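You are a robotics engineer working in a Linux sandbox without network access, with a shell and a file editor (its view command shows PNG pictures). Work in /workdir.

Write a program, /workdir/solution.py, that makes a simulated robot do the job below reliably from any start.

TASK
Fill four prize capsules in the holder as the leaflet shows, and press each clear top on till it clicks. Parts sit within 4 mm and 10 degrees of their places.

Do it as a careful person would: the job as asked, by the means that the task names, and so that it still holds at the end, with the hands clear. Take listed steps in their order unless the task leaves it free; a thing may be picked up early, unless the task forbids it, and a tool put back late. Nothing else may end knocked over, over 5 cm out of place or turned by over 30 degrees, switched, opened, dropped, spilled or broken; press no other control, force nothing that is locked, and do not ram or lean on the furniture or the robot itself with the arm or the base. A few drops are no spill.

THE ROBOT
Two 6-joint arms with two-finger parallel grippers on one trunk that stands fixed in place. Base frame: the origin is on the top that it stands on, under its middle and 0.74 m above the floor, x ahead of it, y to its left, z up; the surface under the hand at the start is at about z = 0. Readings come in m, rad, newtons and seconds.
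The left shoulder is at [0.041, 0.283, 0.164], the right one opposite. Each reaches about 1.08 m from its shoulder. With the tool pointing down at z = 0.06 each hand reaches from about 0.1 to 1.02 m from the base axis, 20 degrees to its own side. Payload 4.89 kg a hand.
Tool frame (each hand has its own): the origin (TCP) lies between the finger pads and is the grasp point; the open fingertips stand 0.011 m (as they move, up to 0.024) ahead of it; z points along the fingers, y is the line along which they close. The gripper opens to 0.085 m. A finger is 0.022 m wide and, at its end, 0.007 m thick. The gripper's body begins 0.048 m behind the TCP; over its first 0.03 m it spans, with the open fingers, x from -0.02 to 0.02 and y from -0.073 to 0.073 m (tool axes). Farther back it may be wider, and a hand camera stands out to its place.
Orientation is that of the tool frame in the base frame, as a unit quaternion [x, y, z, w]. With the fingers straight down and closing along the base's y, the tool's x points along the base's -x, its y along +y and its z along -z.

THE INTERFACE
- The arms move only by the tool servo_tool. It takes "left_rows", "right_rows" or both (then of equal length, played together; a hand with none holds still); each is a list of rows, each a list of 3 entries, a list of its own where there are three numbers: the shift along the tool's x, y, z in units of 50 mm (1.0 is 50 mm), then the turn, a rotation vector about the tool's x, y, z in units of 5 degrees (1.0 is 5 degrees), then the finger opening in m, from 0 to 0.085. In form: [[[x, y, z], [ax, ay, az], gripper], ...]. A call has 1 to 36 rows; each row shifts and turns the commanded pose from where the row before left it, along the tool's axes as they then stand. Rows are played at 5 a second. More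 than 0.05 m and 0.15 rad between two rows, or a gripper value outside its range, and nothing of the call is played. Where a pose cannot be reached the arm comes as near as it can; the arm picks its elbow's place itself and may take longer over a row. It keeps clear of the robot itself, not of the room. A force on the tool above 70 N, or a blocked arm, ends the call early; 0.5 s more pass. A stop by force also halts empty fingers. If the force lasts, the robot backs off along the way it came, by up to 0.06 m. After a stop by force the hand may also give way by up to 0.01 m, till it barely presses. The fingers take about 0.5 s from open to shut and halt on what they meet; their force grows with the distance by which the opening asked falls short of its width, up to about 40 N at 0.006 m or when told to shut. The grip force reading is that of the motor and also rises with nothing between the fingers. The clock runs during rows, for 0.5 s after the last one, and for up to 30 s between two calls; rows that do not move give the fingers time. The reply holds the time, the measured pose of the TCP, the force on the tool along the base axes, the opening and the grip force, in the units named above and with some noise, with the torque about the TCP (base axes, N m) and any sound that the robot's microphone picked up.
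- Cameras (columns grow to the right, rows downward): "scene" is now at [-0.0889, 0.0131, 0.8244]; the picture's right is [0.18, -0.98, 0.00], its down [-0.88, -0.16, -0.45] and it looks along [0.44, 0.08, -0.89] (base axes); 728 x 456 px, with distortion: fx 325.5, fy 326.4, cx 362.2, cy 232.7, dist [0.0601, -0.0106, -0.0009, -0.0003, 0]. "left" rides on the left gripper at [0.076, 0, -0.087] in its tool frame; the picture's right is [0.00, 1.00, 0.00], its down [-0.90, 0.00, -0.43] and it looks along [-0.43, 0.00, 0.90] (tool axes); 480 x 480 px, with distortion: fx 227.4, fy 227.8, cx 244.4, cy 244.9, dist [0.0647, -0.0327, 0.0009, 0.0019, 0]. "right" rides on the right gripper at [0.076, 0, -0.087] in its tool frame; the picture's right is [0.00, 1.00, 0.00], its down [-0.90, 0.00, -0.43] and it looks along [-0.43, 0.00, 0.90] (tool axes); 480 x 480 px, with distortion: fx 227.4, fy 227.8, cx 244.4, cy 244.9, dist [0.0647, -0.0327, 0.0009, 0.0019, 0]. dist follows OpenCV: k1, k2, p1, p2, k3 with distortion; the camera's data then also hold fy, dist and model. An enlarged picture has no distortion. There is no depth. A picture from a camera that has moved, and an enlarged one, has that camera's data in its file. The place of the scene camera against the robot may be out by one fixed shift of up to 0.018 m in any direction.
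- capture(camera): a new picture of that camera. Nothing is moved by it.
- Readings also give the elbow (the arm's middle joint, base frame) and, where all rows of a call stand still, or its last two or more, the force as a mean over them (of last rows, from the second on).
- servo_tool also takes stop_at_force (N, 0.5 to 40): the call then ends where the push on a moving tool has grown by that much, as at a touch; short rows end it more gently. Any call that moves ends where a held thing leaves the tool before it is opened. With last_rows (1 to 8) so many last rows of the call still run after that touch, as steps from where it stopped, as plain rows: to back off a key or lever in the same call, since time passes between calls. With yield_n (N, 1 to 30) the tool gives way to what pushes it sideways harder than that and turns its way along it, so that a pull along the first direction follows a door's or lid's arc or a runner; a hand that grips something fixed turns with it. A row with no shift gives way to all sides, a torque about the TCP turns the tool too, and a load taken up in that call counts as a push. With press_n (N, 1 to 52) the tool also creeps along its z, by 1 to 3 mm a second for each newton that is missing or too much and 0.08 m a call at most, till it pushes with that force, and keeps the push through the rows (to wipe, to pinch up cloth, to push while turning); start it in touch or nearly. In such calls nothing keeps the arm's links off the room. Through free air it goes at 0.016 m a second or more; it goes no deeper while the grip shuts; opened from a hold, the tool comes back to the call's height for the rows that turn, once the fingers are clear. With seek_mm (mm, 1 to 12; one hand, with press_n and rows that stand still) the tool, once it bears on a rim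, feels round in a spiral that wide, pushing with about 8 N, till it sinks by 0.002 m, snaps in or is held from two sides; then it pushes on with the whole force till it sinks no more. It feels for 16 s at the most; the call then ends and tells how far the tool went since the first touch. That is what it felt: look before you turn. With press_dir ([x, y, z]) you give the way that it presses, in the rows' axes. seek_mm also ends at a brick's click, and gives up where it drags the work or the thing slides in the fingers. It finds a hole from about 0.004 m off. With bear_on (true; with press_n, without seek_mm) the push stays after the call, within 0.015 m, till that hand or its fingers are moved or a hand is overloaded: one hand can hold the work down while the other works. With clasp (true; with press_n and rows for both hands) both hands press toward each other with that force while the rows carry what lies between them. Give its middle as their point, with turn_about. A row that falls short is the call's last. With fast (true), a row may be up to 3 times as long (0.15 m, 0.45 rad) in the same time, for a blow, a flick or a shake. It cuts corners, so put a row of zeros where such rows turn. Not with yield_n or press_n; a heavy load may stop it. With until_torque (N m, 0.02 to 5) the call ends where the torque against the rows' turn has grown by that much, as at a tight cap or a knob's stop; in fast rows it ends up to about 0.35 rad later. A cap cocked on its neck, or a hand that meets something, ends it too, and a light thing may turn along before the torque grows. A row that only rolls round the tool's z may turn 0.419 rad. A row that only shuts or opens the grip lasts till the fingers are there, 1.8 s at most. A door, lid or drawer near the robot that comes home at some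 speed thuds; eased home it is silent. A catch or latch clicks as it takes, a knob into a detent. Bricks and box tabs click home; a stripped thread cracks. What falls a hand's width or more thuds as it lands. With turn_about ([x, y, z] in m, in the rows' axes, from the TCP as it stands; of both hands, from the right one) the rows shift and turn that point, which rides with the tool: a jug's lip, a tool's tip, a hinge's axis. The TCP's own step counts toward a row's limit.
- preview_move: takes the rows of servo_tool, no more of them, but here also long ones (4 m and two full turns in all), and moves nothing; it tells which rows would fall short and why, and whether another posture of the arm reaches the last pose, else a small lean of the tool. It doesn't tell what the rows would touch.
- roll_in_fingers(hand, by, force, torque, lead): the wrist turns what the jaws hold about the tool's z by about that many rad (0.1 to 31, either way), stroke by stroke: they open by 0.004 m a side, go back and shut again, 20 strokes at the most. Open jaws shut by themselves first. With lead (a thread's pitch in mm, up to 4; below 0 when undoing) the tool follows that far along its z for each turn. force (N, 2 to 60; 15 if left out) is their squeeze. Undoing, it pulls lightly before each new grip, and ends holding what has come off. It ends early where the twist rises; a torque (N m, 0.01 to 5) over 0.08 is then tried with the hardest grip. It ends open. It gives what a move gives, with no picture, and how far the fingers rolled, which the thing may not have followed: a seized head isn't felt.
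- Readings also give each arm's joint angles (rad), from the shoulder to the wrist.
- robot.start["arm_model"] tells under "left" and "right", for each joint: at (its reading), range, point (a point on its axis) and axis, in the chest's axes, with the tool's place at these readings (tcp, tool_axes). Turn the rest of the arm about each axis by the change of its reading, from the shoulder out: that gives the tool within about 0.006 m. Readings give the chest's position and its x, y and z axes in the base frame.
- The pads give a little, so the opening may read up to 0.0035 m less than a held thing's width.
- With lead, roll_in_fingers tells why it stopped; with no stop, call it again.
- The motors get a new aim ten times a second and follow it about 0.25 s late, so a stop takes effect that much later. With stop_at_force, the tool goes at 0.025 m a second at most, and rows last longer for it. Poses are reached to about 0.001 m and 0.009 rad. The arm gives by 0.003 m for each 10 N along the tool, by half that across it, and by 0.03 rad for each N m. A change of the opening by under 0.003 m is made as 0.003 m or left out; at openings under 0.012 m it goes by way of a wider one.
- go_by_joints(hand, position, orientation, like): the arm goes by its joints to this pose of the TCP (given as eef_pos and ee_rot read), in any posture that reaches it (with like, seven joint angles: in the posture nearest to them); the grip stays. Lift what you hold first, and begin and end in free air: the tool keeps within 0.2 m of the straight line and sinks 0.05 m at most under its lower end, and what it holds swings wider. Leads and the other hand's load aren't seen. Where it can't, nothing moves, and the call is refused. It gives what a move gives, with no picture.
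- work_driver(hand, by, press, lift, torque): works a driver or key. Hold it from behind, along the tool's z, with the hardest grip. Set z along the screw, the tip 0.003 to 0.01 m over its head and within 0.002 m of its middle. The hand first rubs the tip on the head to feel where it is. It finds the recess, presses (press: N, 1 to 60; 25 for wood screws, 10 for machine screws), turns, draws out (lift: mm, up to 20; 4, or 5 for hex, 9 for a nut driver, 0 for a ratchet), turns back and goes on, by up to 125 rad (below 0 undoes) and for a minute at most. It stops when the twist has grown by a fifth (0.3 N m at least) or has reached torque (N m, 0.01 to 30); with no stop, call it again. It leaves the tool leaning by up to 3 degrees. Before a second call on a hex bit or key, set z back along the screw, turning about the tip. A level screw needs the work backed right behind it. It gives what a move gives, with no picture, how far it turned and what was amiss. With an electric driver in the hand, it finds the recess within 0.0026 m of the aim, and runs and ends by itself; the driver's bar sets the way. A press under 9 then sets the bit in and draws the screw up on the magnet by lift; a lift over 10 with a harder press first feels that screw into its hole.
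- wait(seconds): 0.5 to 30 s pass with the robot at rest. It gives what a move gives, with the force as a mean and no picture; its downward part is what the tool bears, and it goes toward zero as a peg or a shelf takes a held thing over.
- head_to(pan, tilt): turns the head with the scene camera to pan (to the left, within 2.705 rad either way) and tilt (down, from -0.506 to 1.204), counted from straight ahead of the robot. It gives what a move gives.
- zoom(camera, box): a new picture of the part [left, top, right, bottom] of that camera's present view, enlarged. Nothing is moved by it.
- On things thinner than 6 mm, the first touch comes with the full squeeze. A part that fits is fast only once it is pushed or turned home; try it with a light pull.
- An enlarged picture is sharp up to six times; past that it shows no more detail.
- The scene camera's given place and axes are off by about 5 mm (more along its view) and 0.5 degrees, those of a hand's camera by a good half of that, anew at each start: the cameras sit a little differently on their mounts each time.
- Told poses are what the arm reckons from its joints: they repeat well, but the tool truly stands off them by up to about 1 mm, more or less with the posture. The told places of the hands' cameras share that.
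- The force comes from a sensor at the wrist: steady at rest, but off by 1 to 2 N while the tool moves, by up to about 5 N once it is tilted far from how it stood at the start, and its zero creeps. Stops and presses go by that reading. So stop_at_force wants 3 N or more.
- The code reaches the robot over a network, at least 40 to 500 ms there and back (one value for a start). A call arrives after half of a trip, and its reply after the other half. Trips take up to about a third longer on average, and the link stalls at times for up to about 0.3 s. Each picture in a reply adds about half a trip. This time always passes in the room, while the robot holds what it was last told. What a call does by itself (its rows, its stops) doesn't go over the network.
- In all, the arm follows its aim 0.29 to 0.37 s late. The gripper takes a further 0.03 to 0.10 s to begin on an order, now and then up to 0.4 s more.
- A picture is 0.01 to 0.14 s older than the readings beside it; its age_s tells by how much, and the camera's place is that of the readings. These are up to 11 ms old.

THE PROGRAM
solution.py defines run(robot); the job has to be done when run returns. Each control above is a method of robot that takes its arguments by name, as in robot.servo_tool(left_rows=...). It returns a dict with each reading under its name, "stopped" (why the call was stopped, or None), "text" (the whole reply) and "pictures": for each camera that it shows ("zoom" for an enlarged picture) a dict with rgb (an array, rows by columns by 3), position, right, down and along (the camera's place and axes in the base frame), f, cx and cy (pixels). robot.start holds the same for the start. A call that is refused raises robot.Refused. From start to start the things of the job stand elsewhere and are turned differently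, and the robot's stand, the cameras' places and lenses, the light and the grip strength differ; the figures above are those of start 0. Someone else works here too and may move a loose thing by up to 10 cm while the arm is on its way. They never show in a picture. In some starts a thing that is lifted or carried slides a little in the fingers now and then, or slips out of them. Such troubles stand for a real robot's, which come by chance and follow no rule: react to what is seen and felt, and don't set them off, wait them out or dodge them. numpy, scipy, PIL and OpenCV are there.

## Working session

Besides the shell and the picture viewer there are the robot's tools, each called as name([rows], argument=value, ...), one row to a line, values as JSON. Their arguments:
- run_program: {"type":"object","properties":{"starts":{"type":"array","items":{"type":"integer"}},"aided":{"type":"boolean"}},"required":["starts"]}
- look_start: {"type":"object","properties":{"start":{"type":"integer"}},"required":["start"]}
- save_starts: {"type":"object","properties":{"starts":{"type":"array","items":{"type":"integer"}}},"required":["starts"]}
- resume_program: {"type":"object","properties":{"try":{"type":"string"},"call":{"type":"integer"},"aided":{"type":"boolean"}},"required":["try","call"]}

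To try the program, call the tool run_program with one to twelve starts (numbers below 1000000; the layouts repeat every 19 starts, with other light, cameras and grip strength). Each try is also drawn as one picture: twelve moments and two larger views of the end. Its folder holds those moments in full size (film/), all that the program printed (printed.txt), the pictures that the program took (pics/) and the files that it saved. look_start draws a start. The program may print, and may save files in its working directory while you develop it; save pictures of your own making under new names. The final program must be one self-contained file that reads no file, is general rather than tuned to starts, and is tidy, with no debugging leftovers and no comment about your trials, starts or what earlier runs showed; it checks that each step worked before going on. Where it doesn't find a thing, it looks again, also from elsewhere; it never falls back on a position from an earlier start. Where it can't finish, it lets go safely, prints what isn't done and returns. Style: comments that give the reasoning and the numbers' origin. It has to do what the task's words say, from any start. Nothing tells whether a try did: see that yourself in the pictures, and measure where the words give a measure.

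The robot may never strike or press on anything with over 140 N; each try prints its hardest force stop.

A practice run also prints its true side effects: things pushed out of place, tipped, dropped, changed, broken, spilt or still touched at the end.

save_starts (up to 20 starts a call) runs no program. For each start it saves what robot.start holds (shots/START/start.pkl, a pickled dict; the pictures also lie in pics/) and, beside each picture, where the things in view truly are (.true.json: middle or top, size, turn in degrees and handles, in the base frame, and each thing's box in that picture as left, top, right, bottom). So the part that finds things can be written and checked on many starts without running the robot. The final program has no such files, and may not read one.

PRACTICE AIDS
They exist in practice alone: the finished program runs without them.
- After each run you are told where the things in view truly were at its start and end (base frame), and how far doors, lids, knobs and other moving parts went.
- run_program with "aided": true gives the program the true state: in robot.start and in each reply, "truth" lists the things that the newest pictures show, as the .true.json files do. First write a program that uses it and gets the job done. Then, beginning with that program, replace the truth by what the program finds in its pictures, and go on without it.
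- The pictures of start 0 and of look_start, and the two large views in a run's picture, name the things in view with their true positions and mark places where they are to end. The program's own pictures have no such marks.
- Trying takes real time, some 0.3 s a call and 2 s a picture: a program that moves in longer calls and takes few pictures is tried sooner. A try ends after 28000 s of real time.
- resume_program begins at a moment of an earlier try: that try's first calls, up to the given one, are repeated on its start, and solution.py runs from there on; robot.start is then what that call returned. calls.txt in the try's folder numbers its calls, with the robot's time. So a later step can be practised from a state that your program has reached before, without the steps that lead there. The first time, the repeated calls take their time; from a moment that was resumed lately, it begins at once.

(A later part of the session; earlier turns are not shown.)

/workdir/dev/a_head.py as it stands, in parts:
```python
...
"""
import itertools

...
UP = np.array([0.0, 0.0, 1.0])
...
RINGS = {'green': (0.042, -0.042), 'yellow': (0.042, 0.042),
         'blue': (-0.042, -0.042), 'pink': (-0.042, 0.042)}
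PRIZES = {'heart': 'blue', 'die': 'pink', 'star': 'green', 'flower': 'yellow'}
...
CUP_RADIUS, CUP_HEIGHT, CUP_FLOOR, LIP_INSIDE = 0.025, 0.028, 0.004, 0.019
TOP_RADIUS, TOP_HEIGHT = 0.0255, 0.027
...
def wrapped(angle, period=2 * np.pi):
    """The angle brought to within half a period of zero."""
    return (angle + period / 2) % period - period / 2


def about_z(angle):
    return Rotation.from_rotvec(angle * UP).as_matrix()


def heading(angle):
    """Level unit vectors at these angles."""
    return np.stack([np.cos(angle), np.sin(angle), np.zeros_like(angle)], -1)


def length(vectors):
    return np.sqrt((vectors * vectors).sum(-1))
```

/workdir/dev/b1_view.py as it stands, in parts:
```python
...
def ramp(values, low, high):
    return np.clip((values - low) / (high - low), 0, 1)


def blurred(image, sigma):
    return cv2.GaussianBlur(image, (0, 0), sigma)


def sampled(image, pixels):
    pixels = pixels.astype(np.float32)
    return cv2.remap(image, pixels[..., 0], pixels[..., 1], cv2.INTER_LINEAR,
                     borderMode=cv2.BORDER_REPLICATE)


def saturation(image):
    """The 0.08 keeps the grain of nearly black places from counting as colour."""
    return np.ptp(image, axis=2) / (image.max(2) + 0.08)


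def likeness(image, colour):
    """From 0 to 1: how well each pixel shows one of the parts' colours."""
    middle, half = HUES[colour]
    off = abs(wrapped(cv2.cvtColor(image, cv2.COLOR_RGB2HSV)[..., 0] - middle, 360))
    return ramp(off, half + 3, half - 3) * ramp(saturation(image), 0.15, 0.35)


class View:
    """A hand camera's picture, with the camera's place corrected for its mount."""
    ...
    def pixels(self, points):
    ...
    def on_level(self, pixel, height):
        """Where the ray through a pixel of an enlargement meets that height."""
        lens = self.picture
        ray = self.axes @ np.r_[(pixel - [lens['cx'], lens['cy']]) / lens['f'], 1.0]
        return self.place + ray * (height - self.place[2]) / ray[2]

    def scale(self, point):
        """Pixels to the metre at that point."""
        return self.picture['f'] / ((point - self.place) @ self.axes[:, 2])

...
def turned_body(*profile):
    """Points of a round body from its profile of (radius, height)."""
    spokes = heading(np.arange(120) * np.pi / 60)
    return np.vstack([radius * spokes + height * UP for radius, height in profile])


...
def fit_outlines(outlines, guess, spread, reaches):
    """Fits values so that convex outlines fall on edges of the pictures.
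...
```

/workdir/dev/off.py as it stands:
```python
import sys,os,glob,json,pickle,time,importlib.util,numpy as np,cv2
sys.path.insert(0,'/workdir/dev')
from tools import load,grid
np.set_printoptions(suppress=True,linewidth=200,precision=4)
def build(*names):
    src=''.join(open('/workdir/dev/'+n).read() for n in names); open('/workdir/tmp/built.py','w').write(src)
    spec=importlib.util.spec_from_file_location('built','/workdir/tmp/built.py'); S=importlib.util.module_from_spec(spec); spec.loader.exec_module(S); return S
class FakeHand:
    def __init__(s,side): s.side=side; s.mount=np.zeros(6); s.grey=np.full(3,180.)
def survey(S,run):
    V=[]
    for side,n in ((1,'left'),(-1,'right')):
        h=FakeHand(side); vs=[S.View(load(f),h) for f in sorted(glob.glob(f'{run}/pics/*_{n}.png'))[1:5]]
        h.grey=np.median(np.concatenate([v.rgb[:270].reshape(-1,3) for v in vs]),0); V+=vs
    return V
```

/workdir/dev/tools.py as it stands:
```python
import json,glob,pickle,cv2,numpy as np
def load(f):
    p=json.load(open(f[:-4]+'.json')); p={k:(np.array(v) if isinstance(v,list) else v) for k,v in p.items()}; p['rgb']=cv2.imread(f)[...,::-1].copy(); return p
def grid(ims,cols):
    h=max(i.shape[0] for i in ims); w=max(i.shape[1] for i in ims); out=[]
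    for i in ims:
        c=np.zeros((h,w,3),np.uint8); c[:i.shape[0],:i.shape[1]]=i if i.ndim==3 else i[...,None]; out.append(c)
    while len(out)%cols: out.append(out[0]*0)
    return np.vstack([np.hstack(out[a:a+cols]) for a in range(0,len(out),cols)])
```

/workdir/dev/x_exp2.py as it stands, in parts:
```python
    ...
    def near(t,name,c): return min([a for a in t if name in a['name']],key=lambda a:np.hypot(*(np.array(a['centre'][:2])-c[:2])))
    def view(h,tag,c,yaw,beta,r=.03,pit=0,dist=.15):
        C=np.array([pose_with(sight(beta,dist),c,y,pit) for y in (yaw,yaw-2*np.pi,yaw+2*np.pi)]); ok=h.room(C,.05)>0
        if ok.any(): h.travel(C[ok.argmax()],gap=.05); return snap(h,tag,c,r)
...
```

run_program(starts=[24,26], aided=true)

```text
start 24: the program ran to its end; ended at 325 s after 126 calls; force stops 0; side effects: none; picture: runs/016_start24/film.png
truly, at the start (base frame, m): capsule cup middle [0.221, 0.322, 0.014], turned 162.0 degrees; dice prize middle [0.316, 0.298, 0.009], turned 26.0 degrees; capsule cup middle [0.116, 0.025, 0.014], turned 158.0 degrees; heart prize middle [0.417, -0.049, 0.008], turned 54.0 degrees; capsule cup middle [0.434, 0.183, 0.014], turned 110.0 degrees; flower prize middle [0.319, 0.209, 0.008], turned 0.0 degrees; capsule cup middle [0.105, 0.185, 0.014], turned -38.0 degrees; star prize middle [0.347, -0.044, 0.008], turned 86.0 degrees; capsule top middle [0.296, -0.141, 0.014], turned 21.0 degrees; capsule top middle [0.246, -0.281, 0.014], turned 178.0 degrees; capsule top middle [0.252, 0.192, 0.014], turned -105.0 degrees; capsule top middle [0.462, -0.25, 0.014], turned -139.0 degrees; leaflet middle [0.584, 0.05, 0.133], turned -90.0 degrees; twine reel middle [0.62, 0.53, 0.03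], turned -180.0 degrees; twine reel middle [0.62, -0.43, 0.03], turned -100.0 degrees
truly, at the end (base frame, m): capsule cup middle [0.221, 0.322, 0.014], turned 162.0 degrees; capsule cup middle [0.116, 0.025, 0.014], turned 158.0 degrees; heart prize middle [0.417, -0.049, 0.008], turned 54.0 degrees; capsule cup middle [0.434, 0.183, 0.014], turned 110.0 degrees; flower prize middle [0.325, 0.207, 0.009], turned 7.0 degrees; capsule cup middle [0.105, 0.185, 0.014], turned -38.0 degrees; star prize middle [0.347, -0.044, 0.008], turned 86.0 degrees; capsule top middle [0.296, -0.141, 0.014], turned 21.0 degrees; capsule top middle [0.246, -0.281, 0.014], turned 178.0 degrees; capsule top middle [0.252, 0.192, 0.014], turned -105.0 degrees; capsule top middle [0.462, -0.25, 0.014], turned -139.0 degrees; twine reel middle [0.62, -0.43, 0.03], turned -100.0 degrees; case cover middle [0.392, 0.738, 0.058], turned -90.0 degrees; leaflet middle [0.584, 0.05, 0.133], turned -90.0 degrees; drip board middle [0.251, 0.76, 0.003], turned -90.0 degrees; twine reel middle [0.61, 0.64, 0.03], turned -140.0 degrees
holder (np.float64(0.0010606601717808527), array([0.29075, 0.04975, 0.     ]))
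left cal 4 [0.2892, 0.0506, -0.0025] [0.6, 1.7, -6.1, -0.2, 0.9, 2.3] 0.97
right cal 4 [0.2895, 0.0498, -0.0003] [-0.5, 1.3, -1.2, -0.7, -1.0, -0.5] 0.96
dice [0.316, 0.298, 0.009] 26.0 0
no roll
flower [0.319, 0.209, 0.008] 0.0 0
True
0.0207
True -0.00286481502847305
flower [0.325, 0.207, 0.009] 7.0 90
star [0.347, -0.044, 0.008] 86.0 0
no roll
heart [0.417, -0.049, 0.008] 54.0 0
no roll

start 26: the program ran to its end; ended at 110 s after 49 calls; force stops 0; side effects: none; picture: runs/016_start26/film.png
truly, at the start (base frame, m): capsule cup middle [0.378, 0.124, 0.014], turned 148.0 degrees; dice prize middle [0.159, 0.094, 0.009], turned 150.0 degrees; capsule cup middle [0.218, 0.058, 0.014], turned 102.0 degrees; heart prize middle [0.42, -0.243, 0.008], turned -51.0 degrees; capsule cup middle [0.163, -0.203, 0.014], turned 6.0 degrees; flower prize middle [0.198, -0.026, 0.008], turned 19.0 degrees; capsule cup middle [0.256, 0.276, 0.014], turned -87.0 degrees; capsule top middle [0.294, -0.287, 0.014], turned 80.0 degrees; capsule top middle [0.19, -0.291, 0.014], turned 175.0 degrees; capsule top middle [0.422, -0.003, 0.014], turned -148.0 degrees; capsule top middle [0.275, -0.422, 0.014], turned -141.0 degrees; leaflet middle [0.586, -0.156, 0.133], turned -91.0 degrees; twine reel middle [0.62, 0.38, 0.03], turned -180.0 degrees; twine reel middle [0.61, 0.49, 0.03], turned -140.0 degrees; twine reel middle [0.62, -0.58, 0.03], turned -100.0 degrees
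truly, at the end (base frame, m): capsule cup middle [0.378, 0.124, 0.014], turned 148.0 degrees; dice prize middle [0.159, 0.094, 0.009], turned 150.0 degrees; capsule cup middle [0.218, 0.058, 0.014], turned 102.0 degrees; heart prize middle [0.42, -0.243, 0.008], turned -51.0 degrees; capsule cup middle [0.163, -0.203, 0.014], turned 6.0 degrees; flower prize middle [0.198, -0.026, 0.008], turned 19.0 degrees; capsule cup middle [0.256, 0.276, 0.014], turned -87.0 degrees; star prize middle [0.192, -0.413, 0.008], turned 72.0 degrees; capsule top middle [0.294, -0.287, 0.014], turned 80.0 degrees; capsule top middle [0.19, -0.291, 0.014], turned 175.0 degrees; capsule top middle [0.422, -0.003, 0.014], turned -148.0 degrees; capsule top middle [0.275, -0.422, 0.014], turned -141.0 degrees; case cover middle [0.392, 0.588, 0.058], turned -90.0 degrees; drip board middle [0.251, 0.61, 0.003], turned -90.0 degrees; twine reel middle [0.61, 0.49, 0.03], turned -140.0 degrees; twine reel middle [0.62, -0.58, 0.03], turned -100.0 degrees
holder (np.float64(0.0007499999999999937), array([ 0.28925, -0.0995 ,  0.     ]))
left cal 4 [0.2909, -0.0996, 0.0028] [-2.6, -0.1, 1.0, 1.5, -1.7, -2.0] 0.96
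right cal 4 [0.2899, -0.0993, 0.0024] [-1.0, 2.5, -0.7, 0.9, 0.2, -1.1] 0.96
the left hand did not arrive (out of reach)
```

```bash
cd /workdir; python - <<'E'
import sys; sys.path.insert(0,'dev')
from off import *
R=pickle.load(open('runs/016_start24/rec.pkl','rb')); print([r[0] for r in R])
big=[cv2.resize(r[4]['rgb'][...,::-1],(480,480)) for r in R if r[0]=='leaf']
sm=[cv2.resize(r[4]['rgb'][120:360,120:360,::-1] if r[0]!='top' else r[4]['rgb'][...,::-1],(240,240)) for r in R if r[0]!='leaf']
cv2.imwrite('tmp/a.png',np.vstack([grid(big,4),grid(sm,8)]))
for r in R:
    if r[0]=='dice':
        t=[a for a in r[5] if 'dice' in a['name']][0]; d=r[4]['position']-t['centre']; print('cam azimuth in die frame',(np.degrees(np.arctan2(d[1],d[0]))-t['yaw'])%360)
E
cat > solution.py <<'E'
def run(robot):
    print([l for l in robot.start['text'].splitlines() if 'left' in l and 'force' not in l and 'mom' not in l])
E
```

```text
['leaf', 'leaf', 'leaf', 'leaf', 'dice', 'dice', 'dice', 'dice', 'flower', 'flower', 'flower', 'flower', 'flower', 'flower', 'flower', 'flower', 'star', 'star', 'star', 'star', 'heart', 'heart', 'heart', 'heart', 'top', 'top', 'top', 'top', 'top', 'top', 'top', 'top']
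cam azimuth in die frame 196.72365772261796
cam azimuth in die frame 287.64038707206475
cam azimuth in die frame 17.572363325439767
cam azimuth in die frame 106.98584091053019
```

View /workdir/tmp/a.png

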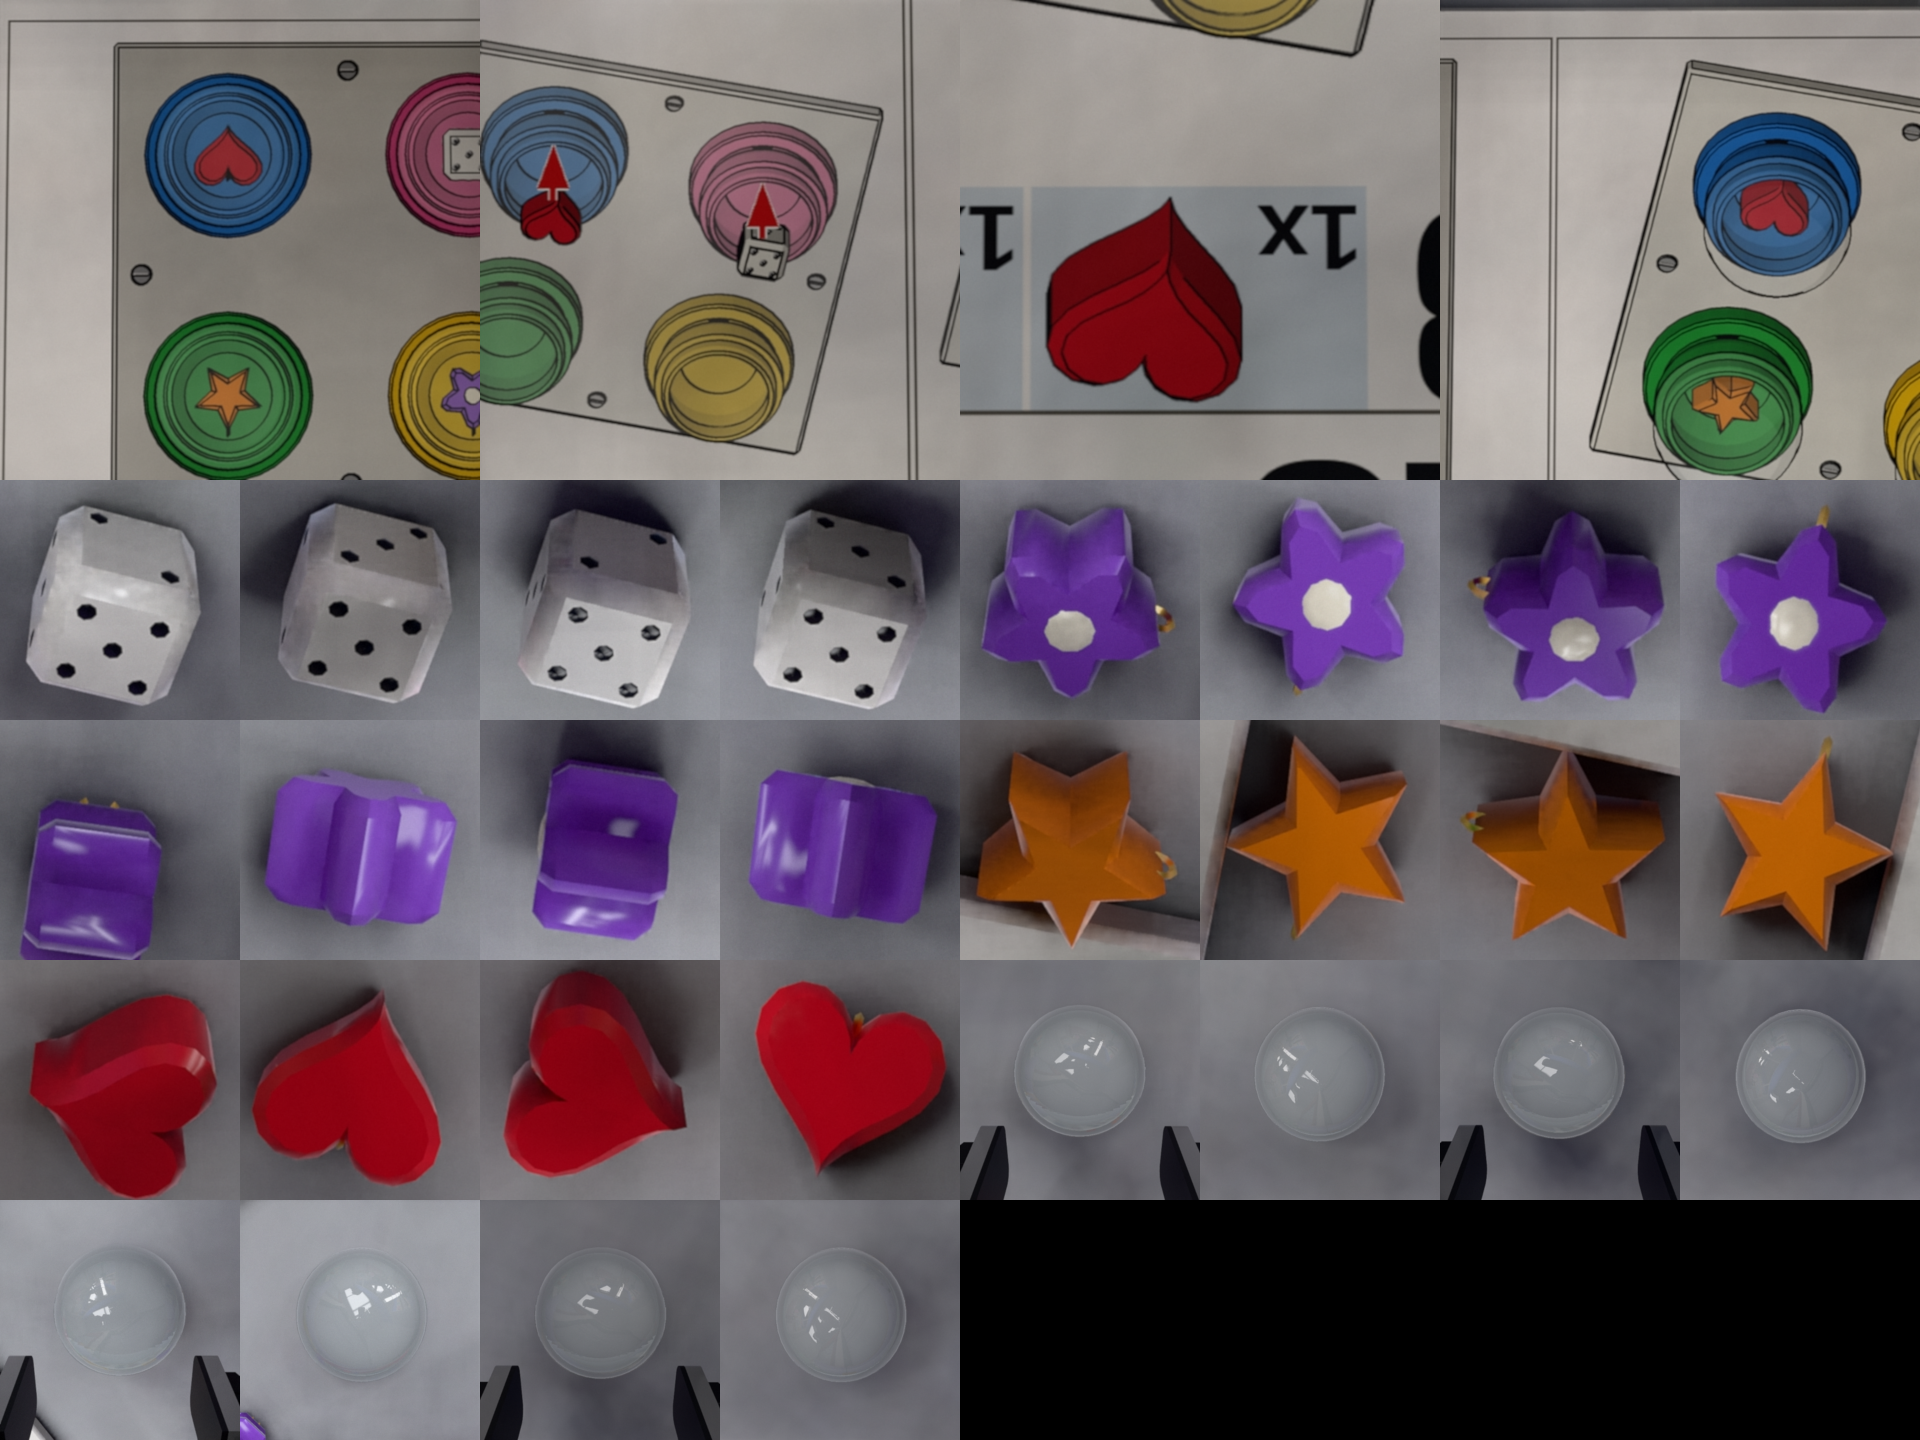

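resume_program(try="016_start26", call=49, aided=true)

```text
start 26: the program ran to its end; ended at 110 s after 0 calls; force stops 0; side effects: none; picture: runs/017_start26/film.png
truly, at the start (base frame, m): capsule cup middle [0.378, 0.124, 0.014], turned 148.0 degrees; dice prize middle [0.159, 0.094, 0.009], turned 150.0 degrees; capsule cup middle [0.218, 0.058, 0.014], turned 102.0 degrees; heart prize middle [0.42, -0.243, 0.008], turned -51.0 degrees; capsule cup middle [0.163, -0.203, 0.014], turned 6.0 degrees; flower prize middle [0.198, -0.026, 0.008], turned 19.0 degrees; capsule cup middle [0.256, 0.276, 0.014], turned -87.0 degrees; capsule top middle [0.294, -0.287, 0.014], turned 80.0 degrees; capsule top middle [0.19, -0.291, 0.014], turned 175.0 degrees; capsule top middle [0.422, -0.003, 0.014], turned -148.0 degrees; capsule top middle [0.275, -0.422, 0.014], turned -141.0 degrees; leaflet middle [0.586, -0.156, 0.133], turned -91.0 degrees; twine reel middle [0.62, 0.38, 0.03], turned -180.0 degrees; twine reel middle [0.61, 0.49, 0.03], turned -140.0 degrees; twine reel middle [0.62, -0.58, 0.03], turned -100.0 degrees
truly, at the end (base frame, m): capsule cup middle [0.378, 0.124, 0.014], turned 148.0 degrees; dice prize middle [0.159, 0.094, 0.009], turned 150.0 degrees; capsule cup middle [0.218, 0.058, 0.014], turned 102.0 degrees; heart prize middle [0.42, -0.243, 0.008], turned -51.0 degrees; capsule cup middle [0.163, -0.203, 0.014], turned 6.0 degrees; flower prize middle [0.198, -0.026, 0.008], turned 19.0 degrees; capsule cup middle [0.256, 0.276, 0.014], turned -87.0 degrees; star prize middle [0.192, -0.413, 0.008], turned 72.0 degrees; capsule top middle [0.294, -0.287, 0.014], turned 80.0 degrees; capsule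 top middle [0.19, -0.291, 0.014], turned 175.0 degrees; capsule top middle [0.422, -0.003, 0.014], turned -148.0 degrees; capsule top middle [0.275, -0.422, 0.014], turned -141.0 degrees; case cover middle [0.392, 0.588, 0.058], turned -90.0 degrees; drip board middle [0.251, 0.61, 0.003], turned -90.0 degrees; twine reel middle [0.61, 0.49, 0.03], turned -140.0 degrees; twine reel middle [0.62, -0.58, 0.03], turned -100.0 degrees
['left_eef_pos: [0.2593, 0.4359, 0.2744]', 'left_ee_rot: [0.517, 0.856, 0.0, 0.0]', 'left_finger_gap: 0.0503', 'left_joint angles: [-0.813, -0.901, 0.0, 2.244, 1.342, 1.571, -1.901]', 'left_elbow: [-0.1641, 0.173, 0.428]', "left hand out of reach, approached as far as the arm can: row 10 (row 10: the arm would meet the robot's body; short by 0.013 m and 0.087 rad)", "left joints allow a turn about the tool's z of: [1.047, -4.887]"]
```

```bash
cd /workdir/dev && cat > b2_parts.py <<'E'

# ------------------------------------------------------------------ the parts
# A part's frame lies in its middle, z up.  In its place a prize's x is that of the holder:
# the heart's cleft, the looped point of star and flower and a three of the die face that way.

Sight = collections.namedtuple('Sight', 'place axes quality')


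def slab(outline):
    """A prize as four layers of its outline: 15 mm thick, with bevelled faces."""
    return np.array([scale * outline + height * UP for scale, height in
                     ((0.87, -0.0075), (1.0, -0.0055), (1.0, 0.0055), (0.87, 0.0075))])


def five_fold(*corners):
    """An outline from the corners (degrees, radius) of one of its five points."""
    return np.array([radius * heading(np.radians(72 * k + angle)) for k in range(5) for angle, radius in corners])


def heart_outline():
    """The usual heart curve, 23 mm wide."""
    t = np.arange(24) * np.pi / 12
    ahead = 13 * np.cos(t) - 5 * np.cos(2 * t) - 2 * np.cos(3 * t) - np.cos(4 * t) + 2.5
    return 0.00073 * np.column_stack([ahead, 16 * np.sin(t) ** 3, 0 * t])


def die_pips():
    """Each pip as (normal of its face, outline): five on top, twos and threes round about."""
    pips = [((0, 0, 1), (a, b, 0)) for a, b in ((0, 0), (1, 1), (1, -1), (-1, 1), (-1, -1))]
    pips += [((s, 0, 0), (0, -a, a)) for s in (1, -1) for a in (-1, 0, 1)]
    pips += [((0, s, 0), (a, 0, a)) for s in (1, -1) for a in (-1, 1)]
    circle = 0.0012 * heading(np.arange(8) * np.pi / 4)
    return [(np.array(normal), 0.009 * np.array(normal) + 0.0045 * np.array(spot)
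             + np.roll(circle, np.flatnonzero(normal)[0] + 1, axis=1)) for normal, spot in pips]


def on_edge(outline):
    """The ways in which a slab can stand on the long sides of its outline's hull."""
    hull = outline[cv2.convexHull(outline[:, :2].astype(np.float32), returnPoints=False)[:, 0]]
    sides = np.roll(hull, -1, axis=0) - hull
    longest = sides[np.argsort(-length(sides))[:3]]
    return [np.array([side / length(side), -UP, np.cross(UP, side / length(side))]) for side in longest]


class Model:
    """A kind of part: its points, the ways it can lie, and the turn after which it looks alike."""

    def __init__(self, points, period, tumbled, outlines=()):
        self.points, self.period, self.tumbled, self.outlines = points, period, tumbled, outlines
        self.radius = length(points[..., :2]).max()

    def depth(self, axes):
        """How far it reaches below its middle when turned so."""
        return -(self.points @ axes[2]).min()


def build_models():
    over = np.diag([1.0, -1.0, -1.0])
    bowl = turned_body((0.014, 0), (0.0195, 0.005), (0.0232, 0.011), (CUP_RADIUS, 0.018),
                       (CUP_RADIUS, 0.022), (0.0222, CUP_HEIGHT)) - CUP_HEIGHT / 2 * UP
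    lip = turned_body((LIP_INSIDE, CUP_HEIGHT / 2))
    dome = turned_body((TOP_RADIUS, 0), *[(TOP_RADIUS * np.cos(a), 0.003 + 0.024 * np.sin(a))
                                          for a in np.linspace(0, np.pi / 2, 10)]) - TOP_HEIGHT / 2 * UP
    cube = 0.009 * np.array(list(itertools.product((-1, 1), repeat=3)))
    models = dict.fromkeys(RINGS, Model(bowl, 0, [over], (bowl, lip)))
    models['top'] = Model(dome, 0, [over], (dome,))
    models['die'] = Model(cube, np.pi / 2, [turn for turn in Rotation.create_group('O').as_matrix()
                                            if turn[2, 2] < 0.5])
    models['heart'] = Model(slab(heart_outline()), 2 * np.pi, on_edge(heart_outline()))
    for name, outline in (('star', five_fold((0, 0.012), (36, 0.0057))),
                          ('flower', five_fold((-12.5, 0.0102), (0, 0.0115), (12.5, 0.0102), (36, 0.0067)))):
        models[name] = Model(slab(outline), 2 * np.pi / 5, on_edge(outline)[:1])
    return models


MODELS, PIPS = build_models(), die_pips()


def yaw_of(axes):
    return np.arctan2(axes[1, 0], axes[0, 0])


def tint(image, first, second):
    return np.log((image[..., first] + 0.03) / (image[..., second] + 0.03))


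def evidence(image, kind, scale):
    """From 0 to 1: how much each pixel speaks for that kind of part; scale is pixels to the metre."""
    if kind == 'top':
        # The table seen through a top is about 2.5 % richer in green against red.
        soft = blurred(image, max(1.0, 0.0004 * scale))
        return (ramp(tint(soft, 1, 0), 0.002, 0.024) * ramp(saturation(soft), 0.16, 0.1)
                * ramp(soft.mean(2), 0.1, 0.2))
    if kind == 'die':
        # Pips: spots of under 4 mm that are far darker than the white round them.
        light = image.min(2)
        size = 2 * int(0.002 * scale) + 1
        round_about = cv2.morphologyEx(light, cv2.MORPH_CLOSE, np.ones((size, size)))
        return ramp(light / (round_about + 0.01), 0.75, 0.4) * ramp(round_about, 0.08, 0.14)
    return likeness(image, kind)


def painted(view, kind, place, axes, shrink):
    """Where the part (of the die: its pips) would show in the picture, shrunk by that factor."""
    mask = np.zeros([int(side * shrink) for side in view.rgb.shape[:2]], np.uint8)

    def corners(points):
        return (((view.pixels(place + points @ axes.T) + 0.5) * shrink - 0.5) * 16).round().astype(np.int32)
    if kind == 'die':
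        toward = (view.place - place) @ axes
        shown = [outline for normal, outline in PIPS if normal @ toward > 0.009 + 0.12 * length(toward)]
        cv2.fillPoly(mask, list(corners(np.reshape(shown, (-1, 8, 3)))), 1, shift=4)
    elif kind in PRIZES:
        layers = corners(MODELS[kind].points)
        following = np.roll(layers, -1, axis=1)
        for polygon in [*layers, *np.stack([layers[1], following[1], following[2], layers[2]], 1)]:
            cv2.fillPoly(mask, [polygon], 1, shift=4)
    else:
        cv2.fillConvexPoly(mask, cv2.convexHull(corners(MODELS[kind].points[::3])), 1, shift=4)
    return mask.astype(np.float32)


class Matcher:
    """Lays a part's silhouette over the evidence for it in an enlargement."""

    SHRINK = 0.5

    def __init__(self, view, kind, near):
        self.view, self.kind, self.near = view, kind, near
        image = cv2.resize(view.image(), None, fx=self.SHRINK, fy=self.SHRINK, interpolation=cv2.INTER_AREA)
        self.scale = view.scale(near) * self.SHRINK
        self.shown = evidence(image, kind, self.scale).astype(np.float32)
        self.votes = 2 * self.shown - 1

    def mask(self, place, axes):
        return painted(self.view, self.kind, place, axes, self.SHRINK)

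    def rated(self, place, axes):
        """A sight whose quality is the overlap over the union, within 4 mm of the silhouette."""
        mask = self.mask(place, axes)
        size = 2 * int((0.007 if self.kind == 'die' else 0.004) * self.scale) + 1
        beside = cv2.dilate(mask, cv2.getStructuringElement(cv2.MORPH_ELLIPSE, (size, size))) - mask
        return Sight(place, axes, (mask * self.shown).sum() / (mask.sum() + (beside * self.shown).sum() + 1))

    def slid(self, axes, floor):
        """The best place on that floor for the part turned so, as (votes, place, axes)."""
        place = np.r_[self.near[:2], floor + MODELS[self.kind].depth(axes)]
        mask = self.mask(place, axes)
        left, top, width, height = cv2.boundingRect(mask.astype(np.uint8))
        if not width:
            return -np.inf, place, axes
        _, votes, _, corner = cv2.minMaxLoc(
            cv2.matchTemplate(self.votes, mask[top:top + height, left:left + width], cv2.TM_CCORR))
        pixel = self.view.pixels(place) + (np.array(corner) - [left, top]) / self.SHRINK
        return votes, self.view.on_level(pixel, place[2]), axes

    def refined(self, place, axes, shifts, spins):
        """Betters the pose along those shifts and turns, as (votes, place, axes)."""
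        def moved(steps):
            return (place + steps[:len(shifts)] @ shifts,
                    cv2.Rodrigues(steps[len(shifts):] @ spins)[0] @ axes)
        count = len(shifts) + len(spins)
        best = minimize(lambda steps: -float((self.mask(*moved(steps)) * self.votes).sum()), np.zeros(count),
                        method='Nelder-Mead', options=dict(
                            initial_simplex=np.vstack([np.zeros(count), np.eye(count)]) - 0.25,
                            xatol=0.05, fatol=2.0, maxfev=60 * count))
        return (-best.fun, *moved(best.x))

    def lying(self, rests, floor):
        """The best pose on that floor among those ways of lying, at any yaw."""
        period = MODELS[self.kind].period
        found = []
        for rest in rests:
            span = period if rest[2, 2] > 0.9 or self.kind == 'die' or not period else 2 * np.pi
            found.append(max((self.slid(about_z(yaw) @ rest, floor) for yaw in np.arange(0, span + 1e-6, 0.13)),
                             key=lambda entry: entry[0]))
        found.sort(key=lambda entry: -entry[0])
        found = [self.refined(place, axes, 0.001 * np.eye(3)[:2], 0.08 * UP[None]) for _, place, axes in found[:4]]
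        return self.rated(*max(found, key=lambda entry: entry[0])[1:])


def fit_round(view, kind, place, axes, shifts, spins, reaches=(8, 4, 3)):
    """Betters a cup's or top's pose by its edges; shifts and spins say how far it may be off."""
    def moved(values):
        return place + values[:len(shifts)] @ shifts, cv2.Rodrigues(values[len(shifts):] @ spins)[0] @ axes

    def project(values, points):
        new_place, new_axes = moved(values)
        return view.pixels(new_place + points @ new_axes.T)
    image = np.sqrt(blurred(view.image(), 1.2))     # the root evens out light and shade
    count = len(shifts) + len(spins)
    values, share = fit_outlines([(image, 0, points, project) for points in MODELS[kind].outlines],
                                 np.zeros(count), np.ones(count), reaches)
    return Sight(*moved(values), share)


def loop_side(view, kind, sight):
    """The turn from the sight's x to the point that bears the gold loop, or None if it is hidden."""
    image = view.image()
    hue = cv2.cvtColor(image, cv2.COLOR_RGB2HSV)[..., 0]
    gold = (ramp(hue, 34, 39) * ramp(hue, 80, 70) * ramp(saturation(image), 0.15, 0.3)).astype(np.float32)
    turns = np.arange(5) * 2 * np.pi / 5
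    # The loop stands out by about 1.4 mm at half height.
    spots = np.array(list(itertools.product(MODELS[kind].radius + np.array([0.0003, 0.0007, 0.0011]),
                                            (-0.0005, 0, 0.0005), (-0.002, 0, 0.002))))
    points = np.array([sight.place + spots @ (sight.axes @ about_z(turn)).T for turn in turns])
    seen = sampled(gold, view.pixels(points)).mean(1)
    return turns[seen.argmax()] if seen.max() > 0.08 + 2 * np.sort(seen)[-2] else None


def shows_eye(view, sight):
    """Whether the flower's white middle, which it has on one face only, is to be seen."""
    points = sight.place + turned_body((0.0015, 0.008)) @ sight.axes.T
    return np.median(saturation(sampled(view.image(), view.pixels(points)[None]))) < 0.25


def measure(view, kind, near, floor):
    """The pose of a part that lies on that floor near the middle of an enlargement."""
    matcher, model = Matcher(view, kind, near), MODELS[kind]
    if kind not in PRIZES:
        sights = [matcher.lying([rest], floor) for rest in [np.eye(3)] + model.tumbled]
        fits = [fit_round(view, kind, sight.place, sight.axes, 0.003 * np.eye(3)[:2], np.zeros((0, 3)))
                for sight in sights]
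        return sights, fits
    upright = [about_z(k * np.pi / 2) for k in range(4 if kind == 'die' else 1)]
    sight = matcher.lying(upright, floor)
    return sight, matcher.lying(model.tumbled, floor)
E
sed -i 's/^import itertools/import collections\nimport itertools/' a_head.py
cd ..; cat > tmp/t1.py <<'E'
import sys; sys.path.insert(0,'dev')
from off import *
S=build('a_head.py','b1_view.py','b2_parts.py')
R=pickle.load(open('runs/016_start24/rec.pkl','rb')); ims=[]
def draw(v,kind,s):
    im=v.rgb[...,::-1].copy(); m=S.painted(v,kind,s.place,s.axes,1).astype(np.uint8)
    cv2.drawContours(im,cv2.findContours(m,cv2.RETR_LIST,cv2.CHAIN_APPROX_NONE)[0],-1,(0,255,0),1); return im
for tag,side,mount,grey,pic,tr in R:
    if tag=='leaf': continue
    h=FakeHand(1); h.mount=mount; h.grey=grey; v=S.View(pic,h); kind='die' if tag=='dice' else tag
    mid=v.on_level(np.array([240,240.]),.01); t=min([a for a in tr if tag in a['name']],key=lambda a:np.hypot(*(a['centre'][:2]-mid[:2])))
    t0=time.time(); a,b=S.measure(v,kind,mid,0); dt=time.time()-t0
    if kind=='top':
        print(kind,[(np.round((s.place-t['centre'])[:2]*1e3,1).tolist(),round(float(s.quality),2)) for s in a+b],round(dt,2)); s=b[0]
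    else:
        lp=S.loop_side(v,kind,a) if kind in('star','flower') else 0
        print(kind,t['tilt'],np.round((a.place-t['centre'])[:2]*1e3,1),round(np.degrees(S.wrapped(S.yaw_of(a.axes)+(lp or 0)-np.radians(t['yaw']+90))),1),lp is not None,round(a.quality,2),'| tumbled',round(b.quality,2),np.round((b.place-t['centre'])*1e3,1),round(dt,2),S.shows_eye(v,a) if kind=='flower' else ''); s=a if a.quality>b.quality else b
    im=draw(v,kind,s); ims.append(cv2.resize(im[100:380,100:380],(270,270)))
cv2.imwrite('tmp/a.png',grid(ims,7))
E
python tmp/t1.py
```

```text
die 0 [-0.4  0.5] 0.3 True 0.56 | tumbled 0.4 [-0.5  0.5  0. ] 0.22 
die 0 [-0.4  0.4] 0.2 True 0.37 | tumbled 0.25 [-0.3  0.4  0. ] 0.21 
die 0 [-0.7  0. ] 0.8 True 0.26 | tumbled 0.18 [6.6 0.6 0. ] 0.21 
die 0 [-0.1  0.1] 1.6 True 0.26 | tumbled 0.16 [-0.5  7.7  0. ] 0.21 
flower 0 [-0.9 -0.9] -0.3 True 0.88 | tumbled 0.79 [-2.  -1.4  1.4] 0.06 True
flower 0 [-1.4 -0.5] -71.6 False 0.84 | tumbled 0.67 [-1.3 -1.3  1.4] 0.06 True
flower 0 [-1.2 -0.9] -0.1 True 0.83 | tumbled 0.76 [ 0.6 -0.4  1.4] 0.06 True
flower 0 [-0.8 -1.1] -0.4 True 0.81 | tumbled 0.62 [-0.8  0.2  1.4] 0.06 True
flower 90 [0.5 2.4] -71.8 False 0.74 | tumbled 0.84 [-0.4  0.7  0.4] 0.06 False
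flower 90 [-0.6  2.2] -66.8 False 0.72 | tumbled 0.9 [-0.5  0.8  0.4] 0.06 False
flower 90 [-0.8 -0.9] -36.3 False 0.75 | tumbled 0.83 [0.1 1.2 0.4] 0.06 False
flower 90 [-0.  -1.1] -33.2 False 0.69 | tumbled 0.83 [-0.2  0.3  0.4] 0.06 False
star 0 [ 0.5 -0.4] -144.1 False 0.9 | tumbled 0.81 [ 0.6 -1.7  1.7] 0.06 
star 0 [-0.2 -0.3] 0.2 True 0.91 | tumbled 0.63 [0.7 0.6 1.7] 0.05 
star 0 [ 0.4 -0.7] -0.3 True 0.87 | tumbled 0.67 [0.4 0.2 1.7] 0.05 
star 0 [ 0.5 -0.6] 0.0 True 0.93 | tumbled 0.59 [0.7 0.7 1.7] 0.05 
heart 0 [-0.1  0.1] -0.2 True 0.96 | tumbled 0.88 [-0.4  1.  -0.9] 0.14 
heart 0 [-0.2  0.3] 1.5 True 0.95 | tumbled 0.78 [-1.   0.5 -0.9] 0.14 
heart 0 [-0.2  0.2] -0.3 True 0.94 | tumbled 0.79 [-1.4  2.5 -0.9] 0.14 
heart 0 [-0.2  0.2] 0.7 True 0.93 | tumbled 0.75 [-2.7  2.4  2.3] 0.14 
top [([0.2, 0.3], 0.75), ([-4.4, -4.0], 0.6), ([0.3, 0.6], 0.58), ([-4.9, -4.0], 0.5)] 0.04
top [([-0.5, -1.4], 0.74), ([-0.7, -1.3], 0.58), ([-0.8, -1.2], 0.83), ([-0.9, -0.8], 0.2)] 0.05
top [([1.0, -0.2], 0.8), ([-4.1, -3.4], 0.64), ([1.4, -0.1], 0.53), ([-4.7, -3.5], 0.47)] 0.04
top [([0.2, -1.6], 0.75), ([0.3, -0.6], 0.59), ([-0.2, -1.2], 0.77), ([0.0, -0.2], 0.28)] 0.04
top [([-0.1, -0.4], 0.87), ([-8.5, 1.2], 0.72), ([0.4, -0.2], 0.57), ([-9.7, 1.8], 0.3)] 0.04
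top [([-1.1, 2.1], 0.86), ([-5.8, 0.1], 0.7), ([-1.2, 2.3], 0.75), ([-6.3, 0.7], 0.45)] 0.04
top [([1.2, 1.0], 0.67), ([-2.9, -3.0], 0.53), ([1.3, 0.8], 0.5), ([-2.9, -3.1], 0.42)] 0.05
top [([-0.2, -1.2], 0.6), ([-1.3, -1.7], 0.47), ([-0.5, -0.8], 0.82), ([-2.0, -0.9], 0.23)] 0.04
```

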